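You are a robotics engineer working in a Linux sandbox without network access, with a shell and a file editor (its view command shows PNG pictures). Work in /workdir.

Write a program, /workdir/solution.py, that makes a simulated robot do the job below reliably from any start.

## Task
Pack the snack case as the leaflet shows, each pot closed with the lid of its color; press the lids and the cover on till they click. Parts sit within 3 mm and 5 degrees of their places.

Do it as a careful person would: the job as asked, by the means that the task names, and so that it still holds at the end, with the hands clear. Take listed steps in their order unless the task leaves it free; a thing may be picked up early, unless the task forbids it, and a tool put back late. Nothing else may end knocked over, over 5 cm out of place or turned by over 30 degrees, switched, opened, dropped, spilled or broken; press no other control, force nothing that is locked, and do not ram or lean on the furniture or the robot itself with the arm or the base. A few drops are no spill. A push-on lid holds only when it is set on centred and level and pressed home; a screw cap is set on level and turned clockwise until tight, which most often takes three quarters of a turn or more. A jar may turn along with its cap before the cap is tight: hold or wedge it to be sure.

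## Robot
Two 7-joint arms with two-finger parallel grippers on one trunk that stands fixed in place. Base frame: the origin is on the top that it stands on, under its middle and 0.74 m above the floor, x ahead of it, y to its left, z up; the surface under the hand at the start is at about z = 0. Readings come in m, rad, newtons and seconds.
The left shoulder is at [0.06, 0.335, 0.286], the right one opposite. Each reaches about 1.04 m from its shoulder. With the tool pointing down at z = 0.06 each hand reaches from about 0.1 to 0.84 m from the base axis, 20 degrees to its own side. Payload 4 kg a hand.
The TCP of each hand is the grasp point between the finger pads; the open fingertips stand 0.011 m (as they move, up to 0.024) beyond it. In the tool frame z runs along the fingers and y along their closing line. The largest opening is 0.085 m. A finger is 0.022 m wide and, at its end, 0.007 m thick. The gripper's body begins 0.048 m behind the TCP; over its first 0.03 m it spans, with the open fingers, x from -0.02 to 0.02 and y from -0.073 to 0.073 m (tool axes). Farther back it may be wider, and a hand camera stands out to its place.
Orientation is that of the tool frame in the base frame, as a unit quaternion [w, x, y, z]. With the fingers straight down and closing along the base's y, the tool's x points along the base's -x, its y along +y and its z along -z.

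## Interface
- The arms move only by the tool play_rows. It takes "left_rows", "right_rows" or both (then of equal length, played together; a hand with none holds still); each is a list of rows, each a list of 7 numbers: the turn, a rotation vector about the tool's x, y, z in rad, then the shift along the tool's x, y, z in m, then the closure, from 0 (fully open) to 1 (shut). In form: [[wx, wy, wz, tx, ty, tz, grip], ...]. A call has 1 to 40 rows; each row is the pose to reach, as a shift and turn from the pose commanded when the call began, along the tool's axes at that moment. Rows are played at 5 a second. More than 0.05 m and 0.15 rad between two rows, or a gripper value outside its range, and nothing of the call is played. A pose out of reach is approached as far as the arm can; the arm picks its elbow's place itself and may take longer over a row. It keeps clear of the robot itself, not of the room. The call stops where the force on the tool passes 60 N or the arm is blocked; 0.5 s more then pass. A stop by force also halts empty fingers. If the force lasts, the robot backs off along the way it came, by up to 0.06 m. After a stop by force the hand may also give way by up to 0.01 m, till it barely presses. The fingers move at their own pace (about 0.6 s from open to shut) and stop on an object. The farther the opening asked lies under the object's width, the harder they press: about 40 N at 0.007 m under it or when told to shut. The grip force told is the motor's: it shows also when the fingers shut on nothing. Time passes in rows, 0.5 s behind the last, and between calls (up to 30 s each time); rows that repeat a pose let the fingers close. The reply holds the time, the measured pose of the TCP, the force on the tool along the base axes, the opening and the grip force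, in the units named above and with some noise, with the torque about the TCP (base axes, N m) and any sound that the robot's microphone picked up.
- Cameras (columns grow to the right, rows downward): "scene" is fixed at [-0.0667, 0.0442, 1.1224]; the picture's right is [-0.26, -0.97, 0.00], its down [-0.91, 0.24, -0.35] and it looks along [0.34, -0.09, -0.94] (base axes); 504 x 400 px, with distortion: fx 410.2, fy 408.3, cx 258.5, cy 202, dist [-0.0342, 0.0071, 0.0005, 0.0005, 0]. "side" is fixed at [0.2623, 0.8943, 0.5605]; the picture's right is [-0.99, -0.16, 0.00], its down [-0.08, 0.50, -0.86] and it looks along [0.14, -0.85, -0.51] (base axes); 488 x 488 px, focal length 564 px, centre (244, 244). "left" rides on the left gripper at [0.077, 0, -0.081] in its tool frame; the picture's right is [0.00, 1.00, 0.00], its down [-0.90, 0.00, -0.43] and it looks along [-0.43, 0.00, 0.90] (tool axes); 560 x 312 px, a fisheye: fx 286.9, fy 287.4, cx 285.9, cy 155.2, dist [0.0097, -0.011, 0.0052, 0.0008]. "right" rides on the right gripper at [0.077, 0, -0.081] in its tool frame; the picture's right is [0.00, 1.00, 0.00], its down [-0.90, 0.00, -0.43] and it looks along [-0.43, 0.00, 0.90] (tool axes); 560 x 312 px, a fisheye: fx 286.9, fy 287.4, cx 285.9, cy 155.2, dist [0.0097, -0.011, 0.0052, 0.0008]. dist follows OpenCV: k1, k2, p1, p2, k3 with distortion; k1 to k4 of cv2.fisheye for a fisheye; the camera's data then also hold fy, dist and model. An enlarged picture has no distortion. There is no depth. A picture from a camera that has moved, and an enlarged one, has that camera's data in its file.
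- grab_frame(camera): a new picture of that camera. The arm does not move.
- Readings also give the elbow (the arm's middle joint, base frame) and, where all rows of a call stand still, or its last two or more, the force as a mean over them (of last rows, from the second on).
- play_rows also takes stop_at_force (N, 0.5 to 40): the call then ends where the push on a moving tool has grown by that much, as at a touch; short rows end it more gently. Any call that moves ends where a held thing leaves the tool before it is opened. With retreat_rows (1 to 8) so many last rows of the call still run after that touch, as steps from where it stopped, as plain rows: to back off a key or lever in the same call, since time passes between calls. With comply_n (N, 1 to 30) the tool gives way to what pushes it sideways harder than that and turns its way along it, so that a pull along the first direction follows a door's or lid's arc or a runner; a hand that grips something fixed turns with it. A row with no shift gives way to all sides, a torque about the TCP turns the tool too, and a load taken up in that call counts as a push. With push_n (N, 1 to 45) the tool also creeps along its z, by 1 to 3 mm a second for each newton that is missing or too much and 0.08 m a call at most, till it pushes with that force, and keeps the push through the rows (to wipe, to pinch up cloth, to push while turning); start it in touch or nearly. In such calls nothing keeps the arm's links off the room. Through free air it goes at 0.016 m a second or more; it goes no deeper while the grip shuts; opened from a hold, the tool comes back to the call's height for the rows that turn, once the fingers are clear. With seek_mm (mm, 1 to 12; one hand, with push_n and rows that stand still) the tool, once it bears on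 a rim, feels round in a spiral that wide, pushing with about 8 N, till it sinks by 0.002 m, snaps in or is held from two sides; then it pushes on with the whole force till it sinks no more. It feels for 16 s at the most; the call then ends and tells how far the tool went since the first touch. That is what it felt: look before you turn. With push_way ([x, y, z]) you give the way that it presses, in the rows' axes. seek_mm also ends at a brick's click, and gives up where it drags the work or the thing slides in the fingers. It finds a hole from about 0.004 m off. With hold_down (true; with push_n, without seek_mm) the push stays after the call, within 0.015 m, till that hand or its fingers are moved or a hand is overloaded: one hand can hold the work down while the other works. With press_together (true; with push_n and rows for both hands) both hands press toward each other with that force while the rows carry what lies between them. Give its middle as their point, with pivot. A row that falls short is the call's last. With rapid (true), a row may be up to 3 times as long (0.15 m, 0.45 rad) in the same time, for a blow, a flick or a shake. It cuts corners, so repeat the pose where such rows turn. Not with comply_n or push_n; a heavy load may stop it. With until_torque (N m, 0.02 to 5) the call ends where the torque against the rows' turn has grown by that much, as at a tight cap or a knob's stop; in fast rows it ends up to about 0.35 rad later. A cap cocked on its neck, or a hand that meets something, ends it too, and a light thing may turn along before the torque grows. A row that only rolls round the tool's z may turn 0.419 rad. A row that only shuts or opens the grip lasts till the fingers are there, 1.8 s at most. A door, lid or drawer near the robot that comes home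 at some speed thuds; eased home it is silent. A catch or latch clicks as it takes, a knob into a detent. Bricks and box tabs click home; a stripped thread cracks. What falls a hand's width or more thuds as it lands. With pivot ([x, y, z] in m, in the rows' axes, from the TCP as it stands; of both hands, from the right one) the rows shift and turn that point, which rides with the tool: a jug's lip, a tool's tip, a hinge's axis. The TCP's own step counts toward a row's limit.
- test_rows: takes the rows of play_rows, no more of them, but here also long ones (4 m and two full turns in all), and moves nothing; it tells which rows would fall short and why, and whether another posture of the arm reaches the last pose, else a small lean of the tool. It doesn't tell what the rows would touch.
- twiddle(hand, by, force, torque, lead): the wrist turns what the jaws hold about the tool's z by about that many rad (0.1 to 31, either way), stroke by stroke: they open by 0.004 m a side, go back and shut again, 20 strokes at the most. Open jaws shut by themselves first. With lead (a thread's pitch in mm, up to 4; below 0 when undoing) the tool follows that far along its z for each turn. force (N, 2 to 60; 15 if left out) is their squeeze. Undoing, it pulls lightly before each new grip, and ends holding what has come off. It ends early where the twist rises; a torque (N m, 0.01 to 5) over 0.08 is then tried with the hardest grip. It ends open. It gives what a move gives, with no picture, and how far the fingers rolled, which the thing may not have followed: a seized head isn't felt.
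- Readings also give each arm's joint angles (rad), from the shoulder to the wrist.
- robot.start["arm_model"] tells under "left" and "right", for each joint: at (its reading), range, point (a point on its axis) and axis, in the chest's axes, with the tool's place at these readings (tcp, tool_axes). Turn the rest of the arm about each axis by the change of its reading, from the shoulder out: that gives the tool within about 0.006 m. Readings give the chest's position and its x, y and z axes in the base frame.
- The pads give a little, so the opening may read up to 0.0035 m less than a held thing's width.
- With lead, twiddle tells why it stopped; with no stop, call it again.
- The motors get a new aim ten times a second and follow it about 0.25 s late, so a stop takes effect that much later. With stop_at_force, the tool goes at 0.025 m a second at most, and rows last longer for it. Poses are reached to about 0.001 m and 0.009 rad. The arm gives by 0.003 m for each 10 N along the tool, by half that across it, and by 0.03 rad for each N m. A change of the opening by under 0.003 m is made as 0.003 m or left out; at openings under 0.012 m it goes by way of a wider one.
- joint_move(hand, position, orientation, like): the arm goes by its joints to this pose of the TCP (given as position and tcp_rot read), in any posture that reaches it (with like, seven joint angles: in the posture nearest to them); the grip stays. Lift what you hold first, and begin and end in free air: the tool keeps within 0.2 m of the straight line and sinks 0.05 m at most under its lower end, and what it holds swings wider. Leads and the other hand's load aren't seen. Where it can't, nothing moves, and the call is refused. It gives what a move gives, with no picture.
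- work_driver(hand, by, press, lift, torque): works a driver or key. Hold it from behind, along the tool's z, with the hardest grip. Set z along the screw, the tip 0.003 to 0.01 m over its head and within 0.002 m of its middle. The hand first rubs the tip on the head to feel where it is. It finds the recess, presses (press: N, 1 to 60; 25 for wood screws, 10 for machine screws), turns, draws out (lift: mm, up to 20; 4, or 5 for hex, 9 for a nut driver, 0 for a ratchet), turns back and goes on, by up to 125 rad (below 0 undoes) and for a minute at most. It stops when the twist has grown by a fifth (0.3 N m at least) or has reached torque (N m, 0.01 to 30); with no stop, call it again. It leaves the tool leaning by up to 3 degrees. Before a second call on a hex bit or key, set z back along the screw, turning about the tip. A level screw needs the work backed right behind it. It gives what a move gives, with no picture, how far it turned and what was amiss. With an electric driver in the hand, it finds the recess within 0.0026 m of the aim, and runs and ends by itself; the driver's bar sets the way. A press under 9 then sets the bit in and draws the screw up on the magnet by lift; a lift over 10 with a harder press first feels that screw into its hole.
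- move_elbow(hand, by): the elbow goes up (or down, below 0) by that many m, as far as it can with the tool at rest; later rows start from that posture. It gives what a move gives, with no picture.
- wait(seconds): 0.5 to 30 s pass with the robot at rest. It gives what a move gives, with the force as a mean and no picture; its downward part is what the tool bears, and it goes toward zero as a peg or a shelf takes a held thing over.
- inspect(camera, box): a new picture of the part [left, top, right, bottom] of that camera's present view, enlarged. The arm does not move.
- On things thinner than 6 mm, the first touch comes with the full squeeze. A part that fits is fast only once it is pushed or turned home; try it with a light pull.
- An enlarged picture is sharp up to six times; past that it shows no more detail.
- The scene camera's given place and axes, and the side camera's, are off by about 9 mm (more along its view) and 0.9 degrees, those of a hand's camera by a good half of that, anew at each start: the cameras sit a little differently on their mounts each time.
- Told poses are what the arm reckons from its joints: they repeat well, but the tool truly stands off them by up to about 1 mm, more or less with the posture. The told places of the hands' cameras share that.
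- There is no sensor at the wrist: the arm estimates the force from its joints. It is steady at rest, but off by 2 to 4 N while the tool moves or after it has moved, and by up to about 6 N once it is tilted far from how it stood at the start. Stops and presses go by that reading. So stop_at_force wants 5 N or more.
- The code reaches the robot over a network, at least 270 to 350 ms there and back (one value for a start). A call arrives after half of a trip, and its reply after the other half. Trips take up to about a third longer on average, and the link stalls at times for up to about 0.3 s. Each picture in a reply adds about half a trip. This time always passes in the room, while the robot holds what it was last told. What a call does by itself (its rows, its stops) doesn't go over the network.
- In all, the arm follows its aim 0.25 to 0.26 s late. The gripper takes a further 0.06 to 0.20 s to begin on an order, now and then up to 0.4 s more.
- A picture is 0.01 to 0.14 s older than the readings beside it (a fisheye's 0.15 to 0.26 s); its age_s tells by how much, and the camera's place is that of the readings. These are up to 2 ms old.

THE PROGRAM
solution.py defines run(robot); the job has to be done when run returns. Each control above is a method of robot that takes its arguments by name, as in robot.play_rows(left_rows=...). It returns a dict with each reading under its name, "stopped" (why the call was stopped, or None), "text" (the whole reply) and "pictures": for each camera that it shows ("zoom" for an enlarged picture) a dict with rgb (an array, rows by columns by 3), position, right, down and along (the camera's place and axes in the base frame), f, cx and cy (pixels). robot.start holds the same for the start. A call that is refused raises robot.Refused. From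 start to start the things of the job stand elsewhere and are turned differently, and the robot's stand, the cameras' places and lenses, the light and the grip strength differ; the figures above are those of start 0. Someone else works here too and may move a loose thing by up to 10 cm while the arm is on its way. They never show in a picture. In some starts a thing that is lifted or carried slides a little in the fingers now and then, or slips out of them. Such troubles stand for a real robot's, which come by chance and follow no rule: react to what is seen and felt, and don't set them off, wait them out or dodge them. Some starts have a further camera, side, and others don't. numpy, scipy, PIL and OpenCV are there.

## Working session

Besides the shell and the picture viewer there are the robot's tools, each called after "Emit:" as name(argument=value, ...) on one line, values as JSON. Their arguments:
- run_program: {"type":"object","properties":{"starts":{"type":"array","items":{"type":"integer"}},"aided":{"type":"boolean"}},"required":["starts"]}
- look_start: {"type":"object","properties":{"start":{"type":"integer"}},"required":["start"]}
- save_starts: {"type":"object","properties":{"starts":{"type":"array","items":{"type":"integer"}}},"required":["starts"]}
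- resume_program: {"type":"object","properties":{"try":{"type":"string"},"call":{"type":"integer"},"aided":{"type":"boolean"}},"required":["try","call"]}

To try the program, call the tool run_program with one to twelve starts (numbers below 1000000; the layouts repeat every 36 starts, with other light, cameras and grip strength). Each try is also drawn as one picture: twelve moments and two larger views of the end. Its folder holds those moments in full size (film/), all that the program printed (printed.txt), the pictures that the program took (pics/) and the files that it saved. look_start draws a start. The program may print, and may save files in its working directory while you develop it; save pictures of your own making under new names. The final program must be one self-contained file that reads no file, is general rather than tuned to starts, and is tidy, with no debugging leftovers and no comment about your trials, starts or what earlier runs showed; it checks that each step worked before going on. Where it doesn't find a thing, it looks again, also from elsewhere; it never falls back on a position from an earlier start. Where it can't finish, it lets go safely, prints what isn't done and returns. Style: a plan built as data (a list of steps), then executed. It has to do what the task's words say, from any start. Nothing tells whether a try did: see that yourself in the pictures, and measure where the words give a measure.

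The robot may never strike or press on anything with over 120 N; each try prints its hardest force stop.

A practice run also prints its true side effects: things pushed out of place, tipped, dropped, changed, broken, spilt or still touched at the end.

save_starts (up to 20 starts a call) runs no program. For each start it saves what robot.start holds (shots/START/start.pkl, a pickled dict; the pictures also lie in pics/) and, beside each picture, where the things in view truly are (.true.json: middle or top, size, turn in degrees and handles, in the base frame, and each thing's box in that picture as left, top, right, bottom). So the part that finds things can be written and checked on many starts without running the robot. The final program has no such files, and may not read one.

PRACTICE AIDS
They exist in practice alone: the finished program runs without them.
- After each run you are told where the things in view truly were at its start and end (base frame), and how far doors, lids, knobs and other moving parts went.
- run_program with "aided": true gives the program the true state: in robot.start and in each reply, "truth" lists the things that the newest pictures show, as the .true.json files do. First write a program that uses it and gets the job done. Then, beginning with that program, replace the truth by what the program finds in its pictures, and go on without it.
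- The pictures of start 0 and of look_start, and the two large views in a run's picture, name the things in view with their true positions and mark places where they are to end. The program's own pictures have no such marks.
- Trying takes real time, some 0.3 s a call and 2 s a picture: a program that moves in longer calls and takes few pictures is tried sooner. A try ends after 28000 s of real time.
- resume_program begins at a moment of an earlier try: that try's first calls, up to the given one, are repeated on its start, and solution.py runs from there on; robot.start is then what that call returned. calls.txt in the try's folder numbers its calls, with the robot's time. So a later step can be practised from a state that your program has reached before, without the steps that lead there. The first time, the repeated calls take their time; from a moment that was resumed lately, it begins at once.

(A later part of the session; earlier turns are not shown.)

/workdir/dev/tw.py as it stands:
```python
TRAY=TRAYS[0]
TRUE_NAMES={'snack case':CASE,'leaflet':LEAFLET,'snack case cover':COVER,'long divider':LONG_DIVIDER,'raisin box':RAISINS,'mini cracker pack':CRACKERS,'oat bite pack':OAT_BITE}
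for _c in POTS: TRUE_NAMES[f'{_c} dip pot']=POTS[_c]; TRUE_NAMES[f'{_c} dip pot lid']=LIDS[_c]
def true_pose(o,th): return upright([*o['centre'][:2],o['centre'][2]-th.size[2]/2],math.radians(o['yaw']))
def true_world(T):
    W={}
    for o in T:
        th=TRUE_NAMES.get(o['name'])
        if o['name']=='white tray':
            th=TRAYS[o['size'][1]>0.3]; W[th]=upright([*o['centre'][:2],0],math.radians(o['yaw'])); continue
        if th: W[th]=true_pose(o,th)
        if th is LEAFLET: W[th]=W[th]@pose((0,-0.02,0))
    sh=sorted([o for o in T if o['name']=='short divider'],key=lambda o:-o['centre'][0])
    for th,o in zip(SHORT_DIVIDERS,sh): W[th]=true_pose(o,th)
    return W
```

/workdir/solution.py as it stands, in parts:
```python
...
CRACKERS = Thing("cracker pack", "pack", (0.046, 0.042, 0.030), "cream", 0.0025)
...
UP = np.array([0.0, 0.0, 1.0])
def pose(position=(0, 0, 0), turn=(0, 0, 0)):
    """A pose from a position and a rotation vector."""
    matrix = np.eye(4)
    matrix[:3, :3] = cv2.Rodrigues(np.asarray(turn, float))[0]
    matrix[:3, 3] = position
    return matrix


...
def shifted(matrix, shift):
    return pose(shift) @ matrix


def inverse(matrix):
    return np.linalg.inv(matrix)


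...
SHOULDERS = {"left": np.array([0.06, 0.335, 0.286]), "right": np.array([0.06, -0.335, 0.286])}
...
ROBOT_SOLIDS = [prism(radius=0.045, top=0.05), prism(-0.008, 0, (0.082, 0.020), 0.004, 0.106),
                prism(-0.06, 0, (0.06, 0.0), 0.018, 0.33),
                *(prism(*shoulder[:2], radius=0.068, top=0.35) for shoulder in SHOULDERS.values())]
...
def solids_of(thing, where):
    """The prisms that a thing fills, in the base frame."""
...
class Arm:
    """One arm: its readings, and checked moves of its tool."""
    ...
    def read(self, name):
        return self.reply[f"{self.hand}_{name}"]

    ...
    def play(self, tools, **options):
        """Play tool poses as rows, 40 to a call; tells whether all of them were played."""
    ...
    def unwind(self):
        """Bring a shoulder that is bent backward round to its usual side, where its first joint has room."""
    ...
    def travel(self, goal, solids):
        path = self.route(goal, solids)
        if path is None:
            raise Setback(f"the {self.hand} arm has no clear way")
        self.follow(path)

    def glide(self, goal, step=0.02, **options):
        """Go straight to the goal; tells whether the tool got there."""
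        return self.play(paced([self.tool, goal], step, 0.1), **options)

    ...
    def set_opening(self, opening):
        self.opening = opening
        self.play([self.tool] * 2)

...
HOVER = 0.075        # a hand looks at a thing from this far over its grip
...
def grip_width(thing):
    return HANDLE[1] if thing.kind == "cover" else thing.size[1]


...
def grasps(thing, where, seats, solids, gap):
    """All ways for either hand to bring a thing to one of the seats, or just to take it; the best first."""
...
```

```bash
cd /workdir; cat src/d_grasp.py; cat src/f_job.py
```

```text
# ---------------------------------------------------------------------------------
# Choosing a grip
# ---------------------------------------------------------------------------------

HOVER = 0.075        # a hand looks at a thing from this far over its grip
LEANS = np.radians(np.arange(-35, 50, 5))
SIGHT_LINE = np.linspace((0.027, 0, -0.055, 0), (0.077, 0, -0.081 - HOVER, 0), 8)    # to the hovering camera
TIGHT_GAP = 0.001    # between a finger and a thing, where there is no more room
AWKWARD = 6.0        # a grasp that costs more serves only to set a thing aside


@dataclass(frozen=True)
class Style:
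    """How a kind of thing is handled."""
    depths: dict        # heights of the fingertips over its underside, each with a cost
    gaps: tuple         # open on each side of it: to take it; to leave it, or where room is short
    squeeze: float      # opening asked under its width
    lean_cost: float
    carry: float        # height of its underside on the way
    clear: float        # this far over its seat, it touches nothing
    watched: bool = False   # the other hand's camera has to see it in the fingers


STYLES = {
    "divider": Style({0.018: 0, 0.022: 0.4}, (0.008, 0.005), 0.008, 1.0, 0.095, 0.056, watched=True),
    "pot": Style({0.012: 0, 0.015: 0.4, 0.018: 0.8, 0.022: 1.2}, (0.004, 0.002), 0.0065, 4.0, 0.074, 0.006),
    "lid": Style({0.0015: 0, 0.0077: 2.0}, (0.004, 0.002), 0.008, 8.0, 0.095, 0.012),
    "pack": Style({0.004: 0, 0.007: 0.4, 0.01: 0.8, 0.013: 1.2, 0.016: 1.6}, (0.004, 0.002), 0.0045, 4.0, 0.074, 0.006),
    "cover": Style({0.014: 0}, (0.008, 0.005), 0.008, 8.0, 0.090, 0.015, watched=True),
}
CRACKER_SQUEEZE = 0.0036    # they break under some 10 N


@dataclass
class Grasp:
    hand: str
    grip: np.ndarray    # the thing's pose in the tool frame
    seat: np.ndarray    # the pose that the thing is to be brought to; None to set it aside
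    cost: float


def grip_width(thing):
    return HANDLE[1] if thing.kind == "cover" else thing.size[1]


def grip_middle(thing):
    return UP * (thing.size[2] - HANDLE[2] / 2 if thing.kind == "cover" else thing.size[2] / 2)


def width_in(thing, grip):
    """A thing's width along the line on which the fingers close."""
    across = np.abs(grip[1, :3])
    if is_round(thing):
        return math.hypot(*across[:2]) * thing.size[0] + across[2] * thing.size[2]
    return across @ (HANDLE if thing.kind == "cover" else thing.size)


def flattened(thing, grip):
    """A thing's pose in the tool frame once the pads have turned it flat between them."""
    across = grip[1, :3]
    nearness = np.abs(across) / np.add(HANDLE if thing is COVER else thing.size, 0.02)     # it tips to a narrow side
    flat = unit(across * ((1, 1, 0) if is_round(thing) else nearness == nearness.max()))
    return turned(grip, turn_between(flat, across), grip_middle(thing))


def can_stand(grip):
    """Whether the hand can lean far enough to set its load down upright."""
    return tilt_of(grip) > math.pi - 0.8


def grip_shapes(thing):
    """The ways to hold an upright thing: its poses in the tool frame, each with a cost."""
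    style, width = STYLES[thing.kind], grip_width(thing)
    yaws = np.arange(24) * math.pi / 12 if is_round(thing) else (0, math.pi)
    shifts = {0.0: 0.0}
    if thing.kind == "divider":
        shifts = {shift: 15 * abs(shift) for shift in np.arange(-6, 7) * 0.01}
    for yaw, lean, shift, depth in itertools.product(yaws, LEANS, shifts, style.depths):
        overlap = thing.size[2] - depth
        if overlap < 0.007 and (abs(lean) > 0.2 or thing.kind != "lid"):
            continue
        low_corner = (math.copysign(PAD_HALF_WIDTH, -lean) if lean else 0, 0, tip_reach(width))
        bite = min(PAD_HALF_WIDTH * math.cos(lean), 0.3 * overlap / max(abs(math.tan(lean)), 1e-9))
        corner_x = math.copysign(bite, lean) if lean else 0
        tool = upright((shift, 0, depth), yaw) @ tool_pose((corner_x, 0, 0), 0, lean) @ pose(-np.array(low_corner))
        yield inverse(tool), style.lean_cost * abs(lean) + 0.5 * (lean < 0) + shifts[shift] + style.depths[depth]


def rough_grips(thing, where):
    """The ways to hold a thing however it lies, from above and by its middle; a divider nearer to an end."""
    headings = np.arctan2(where[1, :3], where[0, :3])
    yaws = headings[2] + np.arange(72) * math.pi / 36 if is_round(thing) else np.add.outer(
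        headings, np.arange(4) * math.pi / 2).ravel()
    shifts = (-0.06, -0.03, 0.03, 0.06) if thing.kind == "divider" else (0,)
    asides = (0, -0.002, 0.002) if is_round(thing) and abs(where[2, 2]) < 0.7 else (0,)     # it rolls into the grip
    widest = 0.03 if thing is COVER else 0.066
    low = max(corners_of(thing, where)[:, 2].min(), 0) + 0.001 * (thing.kind != "divider")
    for yaw, lean, shift, depth in itertools.product(yaws, LEANS, shifts, (0.006, 0.002, -0.002)):
        middle = apply(where, [grip_middle(thing) + (shift, 0, 0)])[0]
        depth = min(depth, (middle[2] - low - PAD_HALF_WIDTH * abs(math.sin(lean))) / math.cos(lean))
        grip = inverse(tool_pose(middle, yaw, lean)) @ where
        flat = flattened(thing, grip)
        askew = np.linalg.norm(turn_of(inverse(grip) @ flat))
        if (askew < 0.3 or not is_round(thing)) and width_in(thing, grip) < widest and depth >= -0.002:
            turning = math.pi - tilt_of(flat) if can_stand(flat) else 1.5 + 20 * (0.06 - abs(shift)) * bool(shift)
            for aside in asides:
                yield (shifted(grip, (0, aside, tip_reach(width_in(thing, flat)) - depth)),
                       6 * askew + 3 * abs(lean) + 2 * turning - 200 * depth + 500 * abs(aside))


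def ease(hand, tools, balls, solids):
    """What it costs a hand to work at these poses; infinite where it cannot."""
    tools = np.asarray(tools)
    spare, twist = posture(hand, tools)
    spare = np.minimum(spare, posture(hand, shifted(tools, UP * HOVER))[0])
    from_end = math.pi - np.abs(twist - math.pi)
    costs = np.full(len(tools), np.inf)
    able = (spare > 0.003) & (from_end > DEAD_TWIST + 0.08)
    if able.any():
        gap = clearance(balls, tools[able], solids)
        body_gap = clearance(balls, tools[able], ROBOT_SOLIDS)
        sight_gap = clearance(SIGHT_LINE, tools[able], ROBOT_SOLIDS[:3])
        cost = (400 * np.maximum(0.004 - gap, 0) + 20 * np.maximum(0.02 - gap, 0)
                + 60 * np.maximum(0.025 - body_gap, 0) + 30 * np.maximum(0.025 - spare[able], 0)
                + 100 * np.maximum(0.025 - sight_gap, 0) + np.maximum(0.7 - from_end[able], 0))
        costs[able] = np.where((gap > 0.0005) & (body_gap > 0.003), cost, np.inf)
    return costs


def leaving_balls(thing):
    return hand_balls(grip_width(thing) + 2 * STYLES[thing.kind].gaps[1])


def with_seats(hand, thing, grips, costs, seats, solids):
    """Grips as grasps, each with the seat that is easiest for it, if there are seats."""
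    grips, costs = grips[np.isfinite(costs)], costs[np.isfinite(costs)]
    if not (seats and len(grips)):
        return [Grasp(hand, grip, None, cost) for grip, cost in zip(grips, costs)]
    totals = costs + np.array([ease(hand, seat @ inverse(grips), leaving_balls(thing), solids) for seat in seats])
    return [Grasp(hand, grip, seats[best], cost)
            for grip, best, cost in zip(grips, totals.argmin(0), totals.min(0)) if np.isfinite(cost)]


def grasps(thing, where, seats, solids, gap):
    """All ways for either hand to bring a thing to one of the seats, or just to take it; the best first."""
    shapes = [*(grip_shapes(thing) if is_upright(where) else ()), *(() if seats else rough_grips(thing, where))]
    widths = [math.ceil(width_in(thing, grip) / 0.001 - 0.01) * 0.001 for grip, _ in shapes]
    found = []
    for hand, width in itertools.product(SHOULDERS, set(widths)):
        grips, costs = map(np.array, zip(*itertools.compress(shapes, np.equal(widths, width))))
        taking = np.vstack([hand_balls(width + 2 * gap), hand_balls(width + 0.001)])
        costs = costs + ease(hand, where @ inverse(grips), taking, solids)
        found += with_seats(hand, thing, grips, costs, seats, solids)
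    return sorted(found, key=lambda grasp: grasp.cost)


def equal_seats(thing, seat):
    """The poses that count as a seat; a pack's print has to face as the leaflet shows."""
    count = 24 if is_round(thing) else 1 if thing.kind == "pack" else 2
    return [seat @ upright((0, 0, 0), 2 * math.pi * index / count) for index in range(count)]


# ---------------------------------------------------------------------------------
# From hand to hand
# ---------------------------------------------------------------------------------

MEETING = np.array([0.36, 0.0, 0.27])
BACK = pose((0, 0, -0.09))      # from where a hand comes straight in
PASSING_GAP = 0.006


def station(arm, tool):
    """The pose with the fingers down, beside the meeting place, from which a hand swings to a tool pose."""
    swing = pose(MEETING + (0, arm.side * 0.22, 0), turn_between(tool[:3, 2], -UP))
    return swing @ shifted(tool, -tool[:3, 3])


def receiving_grasps(giver, taker, seats, solids):
    """The grasps on a hand's load that keep the other hand clear of it, the best first."""
    thing = giver.load
    grips, costs = map(np.array, zip(*grip_shapes(thing)))
    balls = hand_balls(grip_width(thing) + 2 * PASSING_GAP)
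    gaps = np.ones(len(grips))
    for where, half in [*finger_blocks(np.eye(4), giver.span + PASSING_GAP), *body_blocks(np.eye(4))]:
        for back in (0, 0.015, 0.035):
            points = apply(inverse(where) @ giver.grip @ inverse(grips), balls[:, :3] - UP * back)
            beyond = np.linalg.norm(np.maximum(np.abs(points) - half, 0), axis=-1)
            gaps = np.minimum(gaps, (beyond - balls[:, 3]).min(1))
    costs = np.where(gaps > 0.0005, costs + 400 * np.maximum(0.008 - gaps, 0), np.inf)
    return sorted(with_seats(taker.hand, thing, grips, costs, seats, solids), key=lambda grasp: grasp.cost)


def meetings(giver, taker, between, solids):
    """The giver's tool poses at which the hands face each other, the taker's tool being at `between` from it."""
    facing = pose(turn=turn_between(unit(UP - between[:3, 2]), (0, -giver.side, 0)))
    tools = np.array([pose(MEETING, (0, spin, 0)) @ facing for spin in np.arange(24) * math.pi / 12])
    costs = 4 * tools[:, 2, 2]
    for arm, poses in ((giver, tools), (taker, tools @ between)):
        costs += ease(arm.hand, poses, arm.balls(), solids) + 0.2 * np.abs(posture(arm.hand, poses)[1] - math.pi)
    return [tools[index] for index in np.argsort(costs) if np.isfinite(costs[index])]


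# ---------------------------------------------------------------------------------
# Packing
# ---------------------------------------------------------------------------------

TRIES = 12          # of one step
CLOSE = 0.002       # a thing is left this near to its seat
SLACK = 0.0006      # more than that, once it has been set right twice
PUSHES = (15, 25, 35, 45)
LAST_PUSH = 0.014   # the arm's give at some 50 N
SAG = 0.15          # an arm that presses down gives outward by this share of what it gives upward


def stray(thing, where, seat):
    """How far a thing's ends lie from where its seat has them: level, and in height."""
    ends = np.outer((-1, 1), (0 if is_round(thing) else thing.size[0] / 2, 0, 0))
    misses = min((apply(where, ends) - apply(seat, way) for way in (ends, ends[::-1])), key=np.linalg.norm)
    return np.linalg.norm(misses[:, :2], axis=1).max(), np.abs(misses[:, 2]).max()


def has_slid(thing, view, before, now):
    """Whether a held thing has surely moved; along its ray a camera judges less well."""
    middle = middle_of(thing, before)
    slide, ray = middle_of(thing, now) - middle, unit(middle - view.eye)
    return (np.linalg.norm(np.cross(slide, ray)) > 0.0012 or abs(slide @ ray) > 0.0045
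            or tilt_of(inverse(before) @ now) > 0.07)


class Packer(Scene):
    """Carries out the steps of the plan."""

    def __init__(self, robot):
        super().__init__(robot)
        self.closed = set()     # the lids and the cover that have clicked
        self.turn = np.eye(4)   # of the chosen seat from the step's own; None to set the load aside
        self.slack = 0.0
        self.tried = []         # tool poses at which a grasp has come to nothing

    def holder(self):
        return next((arm for arm in self.arms if arm.load), None)

    def seat(self, step):
        return self.world[step.support] @ upright(step.seat, step.turn)

    def in_effect(self, step):
        """A closed pot is known and handled by its lid."""
        lid = LIDS.get(step.thing.colour)
        if step.thing.kind == "pot" and lid in self.closed:
            return Step(lid, CASE, (*step.seat[:2], FLOOR + LID_SEAT))
        return step

    def sits(self, step):
        if step.thing not in self.world or step.support not in self.world:
            return False
        where = self.world[step.thing]
        level, height = stray(step.thing, where, self.seat(step))
        return level < CLOSE + (0.001 if step.clicks else self.slack) and height < 0.005 and is_upright(where)

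    def is_done(self, step):
        return step.thing in self.closed if step.clicks else self.sits(self.in_effect(step))

    def carry_out(self, step):
        """Work at a step till it is seen to be done, whatever state it is in."""
        troubles = []
        for attempt in range(TRIES):
            self.slack = SLACK * min(attempt / 2, 1)
            try:
                self.find_missing()
                self.advance(self.in_effect(step))
            except Setback as setback:
                print(f"{step.thing.name}: {setback}")
                self.regroup()
                if troubles.count(str(setback)) >= (1 if step.thing in SMALL_THINGS else 2):
                    self.turn = None
                troubles.append(str(setback))
                if isinstance(setback, NotFound) and troubles.count(str(setback)) > 2:
                    break
            if self.is_done(step):
                return
        raise Setback(f"the {step.thing.name} would not go into its place")

    def advance(self, step):
        if not self.holder() and not self.sits(step):
            self.take(step)
        if self.holder() and not can_stand(self.holder().grip):
            self.hand_over(self.holder(), step)
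        if self.holder() and self.turn is None:
            self.set_aside(self.holder())
        elif self.holder():
            self.put(self.holder(), step)
        if step.clicks and step.thing not in self.closed and self.sits(step):
            self.press(step)

    def regroup(self):
        """After a setback: note what has left the fingers, and raise the hands."""
        for arm in self.arms:
            if arm.load and not arm.holds():
                self.missing[arm.load] = arm.trail[0] @ arm.grip
                arm.load = None
            if arm.tool[2, 3] < 0.11 and not arm.glide(shifted(arm.tool, UP * (0.12 - arm.tool[2, 3]))):
< truncated lines 302-412 >
...ver, taker, seats, self.solids())[:3]:
            between = giver.grip @ inverse(grasp.grip)
            for tool in meetings(giver, taker, between, self.solids())[:2]:
                with self.swung(giver, [tool]) as there:
                    with self.swung(taker, [tool @ between @ BACK, tool @ between] if there else []) as met:
                        if met and self.pass_load(giver, taker, grasp.grip):
                            self.adopt(grasp, step)
                            return

    @contextlib.contextmanager
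    def swung(self, arm, tools):
        """Have a hand at the first of some poses at the meeting place for a while, if it can reach them all."""
        path = tools and arm.route(station(arm, tools[0]), self.obstacles(arm), then=tools)
        if not path:
            yield False
            return
        arm.follow(path)
        try:
            arm.follow(tools[:1])
            yield True
        finally:
            arm.play(paced([arm.tool, tools[0] @ BACK, station(arm, tools[0])], 0.02, 0.1))

    def pass_load(self, giver, taker, grip):
        thing = giver.load
        if not giver.holds():
            raise Setback("it has slipped out")
        blocks = [block for arm in self.arms for block in finger_blocks(arm.tool, arm.width)]
        sighting = fit(thing, [giver.look(), taker.look()], giver.held, (0.008, 0.001, 0.008, 0.05, 0.2, 0.03),
                       blocks, giver.tool[:3, :3])
        if sighting.score > SEEN:
            giver.grip = flattened(thing, inverse(giver.tool) @ sighting.where)
        tool = giver.held @ inverse(grip)
        taker.glide(tool @ BACK)
        passed = taker.glide(tool, 0.005, stop_at_force=8) and taker.clasp(thing, grip)
        if passed:
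            giver.release(PASSING_GAP)
            giver.glide(giver.tool @ BACK, 0.01)
        return passed

    # Putting

    def move(self, arm, goal, step=0.02, **options):
        """Go straight with a load; tells whether the tool got there."""
        arrived = arm.glide(goal, step, **options)
        if not arm.holds():
            raise Setback("it has slipped out")
        return arrived

    def let_go(self, arm, where):
        """Leave the load at a pose, and raise the hand."""
        self.world[arm.load] = where
        arm.release(STYLES[arm.load.kind].gaps[1])
        arm.glide(shifted(arm.tool, UP * HOVER))

    def set_aside(self, arm):
        """Set the load down where it can be taken with ease; upright, if the grip allows."""
        thing = arm.load
        self.park(self.other(arm))
        stance = np.eye(4) if can_stand(arm.grip) else tool_pose((0, 0, 0)) @ arm.grip
        corners = corners_of(thing, stance)
        stance = shifted(stance, (*-corners.mean(0)[:2], -corners[:, 2].min()))
        spots = self.free_places(thing, arm.held[:3, 3])
        tools = np.array([upright(spot, yaw) @ stance @ inverse(arm.grip)
                          for spot in spots for yaw in np.arange(12) * math.pi / 6])
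        tool = self.go_to_best(arm, tools, np.arange(len(tools)) / len(tools), above=0.04)
        if tool is None:
            raise Setback("there is no room to set it down")
        self.move(arm, shifted(tool, -UP * 0.005), 0.004, stop_at_force=6)
        self.let_go(arm, tool @ arm.grip)
        self.doubt(thing)

    def over_seat(self, arm, step, height):
        """The tool pose that holds the load so high over its seat."""
        return shifted(self.seat(step) @ self.turn, UP * height) @ inverse(arm.grip)

    def post_watcher(self, arm):
        """Set the other hand's camera to see the load along the line on which the fingers close; or None."""
        def cost_of(tool):
            eye = (tool @ watcher.camera)[:3, 3]
            seen = in_sight(eye, outline(arm.load, arm.held, eye)[0], blocks).sum()
            return 3 * abs(math.cos(tool_angles(tool)[0] - tool_angles(arm.tool)[0])) if seen > 12 else math.inf

        watcher, blocks = self.other(arm), arm.blocks() + blocks_in(self.world)
        return watcher if self.aim_camera(watcher, (*arm.held[:2, 3], 0.065), 0.32, -0.35, cost_of) else None

    def measure_load(self, arm, step, watcher, suspect=False):
        """Renew the grip and the seat from what the cameras show."""
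        thing, held, view = arm.load, arm.held, arm.look()
        high = held[2, 3] > STYLES[thing.kind].carry - 0.01
        if high or watcher:
            self.measure_case(view, blocks_of(thing, held), needed=high)
        if high and step.support is not CASE:
            support = self.sight(step.support, view, 0.008, blocks_of(thing, held))
            if support.score > FOUND and support.points > 40:
                self.world[step.support] = support.where
        blocks, axes = blocks_in(self.world), arm.tool[:3, :3]
        if watcher:
            own = fit(thing, [view], held, (0, 0.001, 0, 0, 0, 0.006), blocks, axes)
            seen = self.watch(arm, watcher, own.where if own.score > SEEN else held)
            if seen is None:
                raise Setback("it does not show in the fingers")
            arm.grip = inverse(arm.tool) @ seen
            return
        own = refit(thing, view, held, (0.014, 0.002, 0.009, 0, 0.25, 0), blocks, axes)
        own = own.where if own.score > SEEN else held
        if suspect or has_slid(thing, view, held, own):
            self.check_grip(arm, inverse(arm.tool) @ own)

    def check_grip(self, arm, likely):
        """Show the load to the other hand's camera; if that cannot see it, go by the likely grip."""
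        rise = STYLES[arm.load.kind].carry - arm.held[2, 3]
        if rise > 0.01:
            self.move(arm, shifted(arm.tool, UP * rise))
        seen = self.watch(arm, self.post_watcher(arm), arm.held)
        grip = likely if seen is None else inverse(arm.tool) @ seen
        if not same_pose(grip, arm.grip, 0.0015, 0.06):
            arm.grip = grip

    def watch(self, arm, watcher, held):
        """Where the watcher sees the load, going by the case in the same view; or None."""
        if watcher is None:
            return None
        view = watcher.look(zoom=True)
        case = self.sight_case(view, arm.blocks() + blocks_of(arm.load, held), height_spread=0.001)
        if case is not None:
            view.camera = self.world[CASE] @ inverse(case) @ view.camera
        sighting = refit(arm.load, view, held, (0.014, 0, 0.014, 0, 0.28, 0),
                         arm.blocks() + blocks_in(self.world), arm.tool[:3, :3])
        return sighting.where if sighting.score > SEEN and sighting.points > 15 else None

    def bring_over(self, arm, step):
        """Carry the load over its seat; turned another way if there is no path to the chosen one."""
        seat, solids = self.seat(step), self.solids(*self.beneath(step))
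        turns = inverse(seat) @ np.array(self.seats(step))
        costs = ease(arm.hand, seat @ turns @ inverse(arm.grip), leaving_balls(step.thing), solids)
        for turn in [self.turn, *turns[np.argsort(costs)[:min(6, np.isfinite(costs).sum())]]]:
            self.turn = turn
            goal = self.over_seat(arm, step, STYLES[step.thing.kind].carry - seat[2, 3])
            path = arm.route(goal, self.obstacles(arm))
            if path:
                return arm.follow(path)
        self.park(self.other(arm))
        raise Setback("there is no clear way to its seat")

    def put(self, arm, step):
        thing, style = step.thing, STYLES[step.thing.kind]
        self.bring_over(arm, step)
        watcher = self.post_watcher(arm) if style.watched else None
        self.measure_load(arm, step, watcher)
        clicks = arm.clicks
        for _ in range(4):
            self.line_up(arm, step, watcher)
            depth = 0.003 if thing.kind == "divider" else 0.0 if step.clicks else 0.0015
            self.move(arm, self.over_seat(arm, step, -depth), 0.003, stop_at_force=6)
            if arm.clicks > clicks or self.has_settled(arm, step):
                break
            self.move(arm, shifted(arm.tool, UP * max(0.004, self.seat(step)[2, 3] + style.clear - arm.held[2, 3])))
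            self.measure_load(arm, step, watcher, suspect=True)
            if thing.kind == "divider" and abs(arm.held[2, 0]) > 0.015:    # the end that was caught is pushed up
                self.turn = self.turn @ pose((-math.copysign(0.0007, arm.held[2, 0]), 0, 0))
        else:
            if thing in SMALL_THINGS:
                self.turn = None
            raise Setback("it does not settle in its seat")
        height = self.seat(step)[2, 3] + LOOSE * step.clicks
        self.let_go(arm, upright((*arm.held[:2, 3], height), yaw_of(arm.held)))
        if step.clicks and arm.clicks > clicks:
            self.note_click(step)
        self.check(arm, step)

    def line_up(self, arm, step, watcher):
        """Bring the load to just over its seat."""
        style = STYLES[step.thing.kind]
        for _ in range(3):
            height = max(arm.held[2, 3] - self.seat(step)[2, 3], style.clear)
            goal = self.over_seat(arm, step, style.clear)
            path = paced([arm.tool, self.over_seat(arm, step, height), goal], 0.005, 0.05)
            if not arm.play(path + [goal], stop_at_force=6):
                raise Setback("something is in its way")
            arm.settle(goal)
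            if not (style.watched or step.clicks):
                return
            self.measure_load(arm, step, watcher)
            level, height = stray(step.thing, arm.held, self.seat(step) @ self.turn)
            if level < 0.0008 and abs(height - style.clear) < 0.0025:
                return

    def has_settled(self, arm, step):
        """Whether the load has come down all the way, and on its seat."""
        above = arm.held[2, 3] - self.seat(step)[2, 3] - LOOSE * step.clicks
        if step.thing.kind == "divider" and clearance(hand_balls(arm.width), [arm.tool], self.solids())[0] < 0.002:
            return above < 0.028    # the fingers are held up; it slides down its grooves once they open
        if STYLES[step.thing.kind].watched or above > 0.009:
            return above < 0.003
        level = upright((0, 0, 0), tool_angles(arm.tool)[0])[:3, :3]
        sighting = refit(step.thing, arm.look(), shifted(arm.held, -UP * above), (0.014, 0.002, 0, 0, 0, 0),
                         blocks_in(self.world), level)
        if sighting.score < 0.8 * SEEN and sighting.points > 30:
            return False
        arm.grip = inverse(arm.tool) @ sighting.where
        if stray(step.thing, arm.held, self.seat(step))[0] > 0.0025:
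            return False
        if not step.clicks:
            arm.settle(self.over_seat(arm, step, 0.0003))
        return True

    def check(self, arm, step):
        """See where a thing has come to rest."""
        thing, view = step.thing, arm.look()
        self.measure_case(view)
        if thing.kind == "divider":
            sighting = fit(thing, [view], self.seat(step), (0, 0.004, 0, 0, 0, 0.02), blocks_in(self.world, thing),
                           self.seat(step)[:3, :3])
            if sighting.score < SEEN or stray(thing, sighting.where, self.seat(step))[0] > 0.003:
                self.lose(thing)
            self.world[thing] = self.seat(step)
        else:
            self.measure(thing, view, 0.008 if thing is COVER else 0.015)

    # Pressing

    def press(self, step):
        """Press a lid or the cover home with the shut fingers."""
        thing = step.thing
        arm = min(self.arms, key=lambda arm: distance(arm.tool, self.world[thing]))
        top = self.seat(step)[:3, 3] + UP * (thing.size[2] + tip_reach(0))
        top[:2] = self.world[thing][:2, 3]
        yaw, lean = tool_angles(arm.tool)
        tools = [tool_pose(top, yaw, way) for way in (0, lean / 2, lean)]
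        tool = next((tool for tool in tools if posture(arm.hand, [tool])[0][0] > 0.003), tools[-1])
        arm.opening = 0.0
        arm.travel(shifted(tool, UP * 0.02), self.obstacles(arm))
        arm.glide(shifted(tool, UP * 0.002), 0.004, stop_at_force=6)
        clicks = arm.clicks
        way = unit(SAG * unit((SHOULDERS[arm.hand] - top) * (1, 1, 0)) - UP)
        for force in PUSHES:
            arm.play([arm.aim] * 5, push_n=force, push_way=(way @ arm.tool[:3, :3]).tolist())
            if arm.clicks > clicks:
                break
        else:
            arm.glide(shifted(arm.tool, way * LAST_PUSH), 0.002)
        arm.glide(shifted(arm.aim, -way * 0.04), 0.01)      # the same way back, so as not to drag the thing
        arm.opening = 0.06
        arm.glide(shifted(tool, UP * (HOVER - 0.02)))
        if arm.clicks > clicks:
            self.note_click(step)
        self.check(arm, step)
        if arm.clicks == clicks:
            self.take(step)

    def note_click(self, step):
        self.closed.add(step.thing)
        self.world[step.thing] = upright((*self.world[step.thing][:2, 3], self.seat(step)[2, 3]),
                                         yaw_of(self.world[step.thing]))
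        if step.support is not CASE:
            del self.world[step.support]

    # Beginning and end

    def review(self, steps):
        """Look at the packed case once more, closely at what seems amiss, and put that right."""
        view = self.look_over(self.world[CASE][:3, 3], lean=0.25)
        for thing in self.contents().keys() & SMALL_THINGS if view else ():
            self.measure_case(view, needed=False)
            sighting = self.sight(thing, view, 0.006)
            if sighting.score < SEEN or stray(thing, sighting.where, self.world[thing])[0] > 0.0025:
                with contextlib.suppress(Setback):
                    self.look_closely(thing)
        for step in steps:
            self.slack = SLACK
            if not self.is_done(step):
                self.carry_out(step)

    def look_closely(self, thing):
        view = self.look_over(self.world[thing][:3, 3], span=0.2, lean=0.2)
        if view:
            self.measure_case(view, needed=False)
            self.measure(thing, view, 0.015)

    def clear_hands(self):
        """Set down what is still held, and bring both hands away."""
        self.regroup()
        with contextlib.suppress(Setback):
            if self.holder():
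                self.set_aside(self.holder())
        arm = self.holder()
        if arm:
            arm.glide(shifted(arm.tool, -UP * arm.held[2, 3]), 0.004, stop_at_force=6)
            self.let_go(arm, arm.held)
        for arm in self.arms:
            with contextlib.suppress(Setback):
                self.park(arm)


def run(robot):
    packer = Packer(robot)
    done = 0
    try:
        packer.survey()
        for step in PLAN:
            if step.thing is COVER:
                packer.review(PLAN[:done])
            packer.carry_out(step)
            done += 1
    except (Setback, robot.Refused) as trouble:
        print(f"Stopped: {trouble}.")
    packer.clear_hands()
    for step in PLAN[done:]:
        print(f"Not done: the {step.thing.name} is not in its place.")
```

```bash
cd /workdir; cat > dev/sq3.py <<'EOF'


def run(robot):
    arms={h:Arm(robot,h) for h in SHOULDERS}; W=true_world(robot.start['truth'])
    S=lambda *skip: np.vstack([solids_of(k,v) for k,v in W.items() if k not in skip]+[ROBOT_SOLIDS])
    for a in arms.values(): a.unwind()
    for a in list(arms.values())[::-1]: a.travel(a.rest,S())
    th=CRACKERS
    w=grip_width(th); g=grasps(th,W[th],[W[th]],S(th),0.004)[0]; a=arms[g.hand]
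    take=W[th]@inverse(g.grip); a.opening=w+0.008
    a.travel(shifted(take,UP*HOVER),S()); a.glide(take,0.01)
    for sq,count in ((SQ,14),):
        out=[]
        for n in range(count):
            a.opening=w+0.008; a.play([take@pose((0,0.0007*(-1)**n,0))]*2)
            a.set_opening(w-sq/1000); f=a.read('gripper_force'); x='X'*bool(a.reply['stopped']); d=1000*(w-a.width)
            a.reply=robot.wait(seconds=1.5); f2=a.read('gripper_force'); d2=1000*(w-a.width)
            out.append(f"{f:.0f}{x}/{d:.1f}"+(f">{f2:.0f}/{d2:.1f}" if abs(f-f2)>2 else ''))
        print(sq,*out)
    a.set_opening(w+0.008); a.glide(shifted(take,UP*HOVER))
EOF
(cat src/*.py dev/tw.py; echo "SQ=6.5"; cat dev/sq3.py) > solution.py; python3 -m py_compile solution.py; ls runs 2>/dev/null | tail -3; ls
```

```text
040_start109
040_start111
040_start112
__pycache__
dev
pics
runs
shots
solution.py
src
start0
```

Emit:
run_program(starts=[109,111,112,101], aided=true)

```text
start 109: the program ran to its end; ended at 97 s after 51 calls; force stops 0; side effects: case crackers broken; picture: runs/041_start109/film.png
truly, at the start (base frame, m): snack case middle [0.361, -0.099, 0.028], turned -92.0 degrees; long divider middle [0.297, -0.404, 0.03], turned -90.0 degrees; short divider middle [0.257, -0.404, 0.03], turned -90.0 degrees; short divider middle [0.217, -0.403, 0.03], turned -90.0 degrees; red dip pot middle [0.36, 0.223, 0.023], turned -89.0 degrees; yellow dip pot middle [0.361, 0.138, 0.023], turned -89.0 degrees; blue dip pot middle [0.321, 0.299, 0.023], turned -6.0 degrees; raisin box middle [0.448, 0.194, 0.016], turned -113.0 degrees; mini cracker pack middle [0.45, 0.28, 0.02], turned 148.0 degrees; oat bite pack middle [0.171, 0.111, 0.01], turned 52.0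 degrees; red dip pot lid middle [0.218, 0.032, 0.006], turned 152.0 degrees; yellow dip pot lid middle [0.269, 0.155, 0.011], turned 109.0 degrees; blue dip pot lid middle [0.225, -0.157, 0.006], turned -70.0 degrees; snack case cover middle [0.406, -0.404, 0.02], turned -90.0 degrees; leaflet middle [0.637, -0.084, 0.133], turned -88.0 degrees; white tray middle [0.36, 0.223, 0.006], turned -89.0 degrees
truly, at the end (base frame, m): snack case middle [0.361, -0.099, 0.028], turned -92.0 degrees; long divider middle [0.297, -0.404, 0.03], turned -90.0 degrees; short divider middle [0.257, -0.404, 0.03], turned -90.0 degrees; short divider middle [0.217, -0.403, 0.03], turned -90.0 degrees; red dip pot middle [0.36, 0.223, 0.023], turned -89.0 degrees; yellow dip pot middle [0.361, 0.138, 0.023], turned -89.0 degrees; blue dip pot middle [0.321, 0.299, 0.023], turned -6.0 degrees; raisin box middle [0.448, 0.194, 0.016], turned -113.0 degrees; mini cracker pack middle [0.449, 0.281, 0.02], turned 148.0 degrees; oat bite pack middle [0.171, 0.111, 0.01], turned 52.0 degrees; red dip pot lid middle [0.218, 0.032, 0.006], turned 152.0 degrees; yellow dip pot lid middle [0.269, 0.155, 0.011], turned 109.0 degrees; blue dip pot lid middle [0.225, -0.157, 0.006], turned -70.0 degrees; snack case cover middle [0.406, -0.404, 0.02], turned -90.0 degrees; white tray middle [0.36, 0.223, 0.006], turned -89.0 degrees; white tray middle [0.342, -0.404, 0.012], turned -90.0 degrees
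6.5 14/6.0>0/6.8 0/6.8 0/6.8 0/6.8 0/6.8 0/6.8 0/6.8 0/6.8 0/6.8 0/6.8 0/6.8 0/6.8 0/6.8 0/6.8

start 111: the program ran to its end; ended at 93 s after 51 calls; force stops 0; side effects: none; picture: runs/041_start111/film.png
truly, at the start (base frame, m): snack case middle [0.355, -0.04, 0.028], turned -90.0 degrees; long divider middle [0.303, -0.33, 0.03], turned -87.0 degrees; short divider middle [0.263, -0.332, 0.03], turned -87.0 degrees; short divider middle [0.223, -0.334, 0.03], turned -87.0 degrees; red dip pot middle [0.365, 0.25, 0.023], turned -88.0 degrees; yellow dip pot middle [0.102, 0.139, 0.018], turned 2.0 degrees; blue dip pot middle [0.362, 0.335, 0.023], turned -88.0 degrees; raisin box middle [0.48, 0.206, 0.016], turned 101.0 degrees; mini cracker pack middle [0.23, -0.004, 0.015], turned 96.0 degrees; oat bite pack middle [0.483, 0.438, 0.01], turned 158.0 degrees; red dip pot lid middle [0.337, 0.438, 0.006], turned 22.0 degrees; yellow dip pot lid middle [0.254, 0.356, 0.011], turned -136.0 degrees; blue dip pot lid middle [0.335, 0.174, 0.011], turned 127.0 degrees; snack case cover middle [0.411, -0.323, 0.02], turned -87.0 degrees; leaflet middle [0.641, -0.079, 0.133], turned -91.0 degrees; white tray middle [0.365, 0.25, 0.006], turned -88.0 degrees
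truly, at the end (base frame, m): snack case middle [0.355, -0.04, 0.028], turned -90.0 degrees; long divider middle [0.303, -0.33, 0.03], turned -87.0 degrees; short divider middle [0.263, -0.332, 0.03], turned -87.0 degrees; short divider middle [0.223, -0.334, 0.03], turned -87.0 degrees; red dip pot middle [0.365, 0.25, 0.023], turned -88.0 degrees; yellow dip pot middle [0.102, 0.139, 0.018], turned 2.0 degrees; blue dip pot middle [0.362, 0.335, 0.023], turned -88.0 degrees; raisin box middle [0.48, 0.206, 0.016], turned 101.0 degrees; mini cracker pack middle [0.23, -0.004, 0.015], turned 96.0 degrees; oat bite pack middle [0.483, 0.438, 0.01], turned 158.0 degrees; red dip pot lid middle [0.337, 0.438, 0.006], turned 22.0 degrees; yellow dip pot lid middle [0.254, 0.356, 0.011], turned -136.0 degrees; blue dip pot lid middle [0.335, 0.174, 0.011], turned 127.0 degrees; snack case cover middle [0.411, -0.323, 0.02], turned -87.0 degrees; white tray middle [0.365, 0.25, 0.006], turned -88.0 degrees; white tray middle [0.347, -0.327, 0.012], turned -87.0 degrees
6.5 10/4.4 9/4.0 8/4.0 8/4.0 7/4.0 7/4.0 8/4.0 8/4.0 8/4.0 8/4.0 7/4.0 8/4.0 7/4.0 8/4.0

start 112: the program ran to its end; ended at 103 s after 51 calls; force stops 0; side effects: none; picture: runs/041_start112/film.png
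truly, at the start (base frame, m): snack case middle [0.377, -0.141, 0.028], turned -88.0 degrees; long divider middle [0.313, -0.427, 0.03], turned -92.0 degrees; short divider middle [0.273, -0.425, 0.03], turned -92.0 degrees; short divider middle [0.233, -0.424, 0.03], turned -92.0 degrees; red dip pot middle [0.345, 0.155, 0.023], turned -90.0 degrees; yellow dip pot middle [0.237, -0.065, 0.018], turned 43.0 degrees; blue dip pot middle [0.308, 0.063, 0.023], turned 80.0 degrees; raisin box middle [0.433, 0.07, 0.016], turned -85.0 degrees; mini cracker pack middle [0.513, 0.125, 0.015], turned 12.0 degrees; oat bite pack middle [0.285, 0.365, 0.01], turned -24.0 degrees; red dip pot lid middle [0.556, 0.227, 0.006], turned 85.0 degrees; yellow dip pot lid middle [0.237, 0.216, 0.011], turned -78.0 degrees; blue dip pot lid middle [0.13, 0.072, 0.006], turned -162.0 degrees; snack case cover middle [0.422, -0.43, 0.02], turned -92.0 degrees; leaflet middle [0.643, -0.178, 0.133], turned -88.0 degrees; white tray middle [0.358, -0.428, 0.012], turned -92.0 degrees
truly, at the end (base frame, m): snack case middle [0.377, -0.141, 0.028], turned -88.0 degrees; long divider middle [0.313, -0.427, 0.03], turned -92.0 degrees; short divider middle [0.273, -0.425, 0.03], turned -92.0 degrees; short divider middle [0.233, -0.424, 0.03], turned -92.0 degrees; red dip pot middle [0.345, 0.155, 0.023], turned -90.0 degrees; yellow dip pot middle [0.237, -0.065, 0.018], turned 43.0 degrees; blue dip pot middle [0.308, 0.063, 0.023], turned 80.0 degrees; raisin box middle [0.433, 0.07, 0.016], turned -85.0 degrees; mini cracker pack middle [0.512, 0.126, 0.015], turned 12.0 degrees; oat bite pack middle [0.285, 0.365, 0.01], turned -24.0 degrees; red dip pot lid middle [0.556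, 0.227, 0.006], turned 85.0 degrees; yellow dip pot lid middle [0.237, 0.216, 0.011], turned -77.0 degrees; blue dip pot lid middle [0.13, 0.072, 0.006], turned -162.0 degrees; snack case cover middle [0.422, -0.43, 0.02], turned -92.0 degrees; white tray middle [0.345, 0.155, 0.006], turned -90.0 degrees; white tray middle [0.358, -0.428, 0.012], turned -92.0 degrees
6.5 12/3.5 10/3.2 13/3.5 11/3.5 11/3.9 10/3.5 10/3.5 10/3.5 10/3.5 10/3.5 9/3.5 10/3.5 10/3.5 10/3.5

start 101: the program ran to its end; ended at 98 s after 51 calls; force stops 0; side effects: none; picture: runs/041_start101/film.png
truly, at the start (base frame, m): snack case middle [0.355, -0.09, 0.028], turned -90.0 degrees; long divider middle [0.305, -0.38, 0.03], turned -88.0 degrees; short divider middle [0.265, -0.381, 0.03], turned -88.0 degrees; short divider middle [0.225, -0.383, 0.03], turned -88.0 degrees; red dip pot middle [0.348, 0.198, 0.023], turned -89.0 degrees; yellow dip pot middle [0.488, -0.008, 0.018], turned 66.0 degrees; blue dip pot middle [0.302, 0.107, 0.023], turned -172.0 degrees; raisin box middle [0.376, 0.103, 0.016], turned 16.0 degrees; mini cracker pack middle [0.285, 0.429, 0.015], turned -114.0 degrees; oat bite pack middle [0.484, 0.407, 0.01], turned -15.0 degrees; red dip pot lid middle [0.282, 0.208, 0.011], turned -86.0 degrees; yellow dip pot lid middle [0.074, 0.159, 0.006], turned 118.0 degrees; blue dip pot lid middle [0.201, -0.087, 0.006], turned -164.0 degrees; snack case cover middle [0.414, -0.375, 0.02], turned -88.0 degrees; leaflet middle [0.635, -0.09, 0.133], turned -90.0 degrees; white tray middle [0.348, 0.198, 0.006], turned -89.0 degrees
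truly, at the end (base frame, m): snack case middle [0.355, -0.09, 0.028], turned -90.0 degrees; long divider middle [0.305, -0.38, 0.03], turned -88.0 degrees; short divider middle [0.265, -0.381, 0.03], turned -88.0 degrees; short divider middle [0.225, -0.383, 0.03], turned -88.0 degrees; red dip pot middle [0.348, 0.198, 0.023], turned -89.0 degrees; yellow dip pot middle [0.488, -0.008, 0.018], turned 66.0 degrees; blue dip pot middle [0.302, 0.107, 0.023], turned -172.0 degrees; raisin box middle [0.376, 0.103, 0.016], turned 16.0 degrees; mini cracker pack middle [0.283, 0.427, 0.015], turned -114.0 degrees; oat bite pack middle [0.484, 0.407, 0.01], turned -15.0 degrees; red dip pot lid middle [0.282, 0.208, 0.011], turned -86.0 degrees; yellow dip pot lid middle [0.074, 0.159, 0.006], turned 118.0 degrees; blue dip pot lid middle [0.201, -0.087, 0.006], turned -164.0 degrees; snack case cover middle [0.414, -0.375, 0.02], turned -88.0 degrees; white tray middle [0.348, 0.198, 0.006], turned -89.0 degrees; white tray middle [0.35, -0.378, 0.012], turned -88.0 degrees
6.5 8/4.3 9/4.3 8/4.3 9/4.3 8/4.3 9/4.3 9/4.3 10/4.3 13/4.8>10/4.3 13/4.8>10/4.3 10/4.3 8/4.3 9/4.3 8/4.3
```

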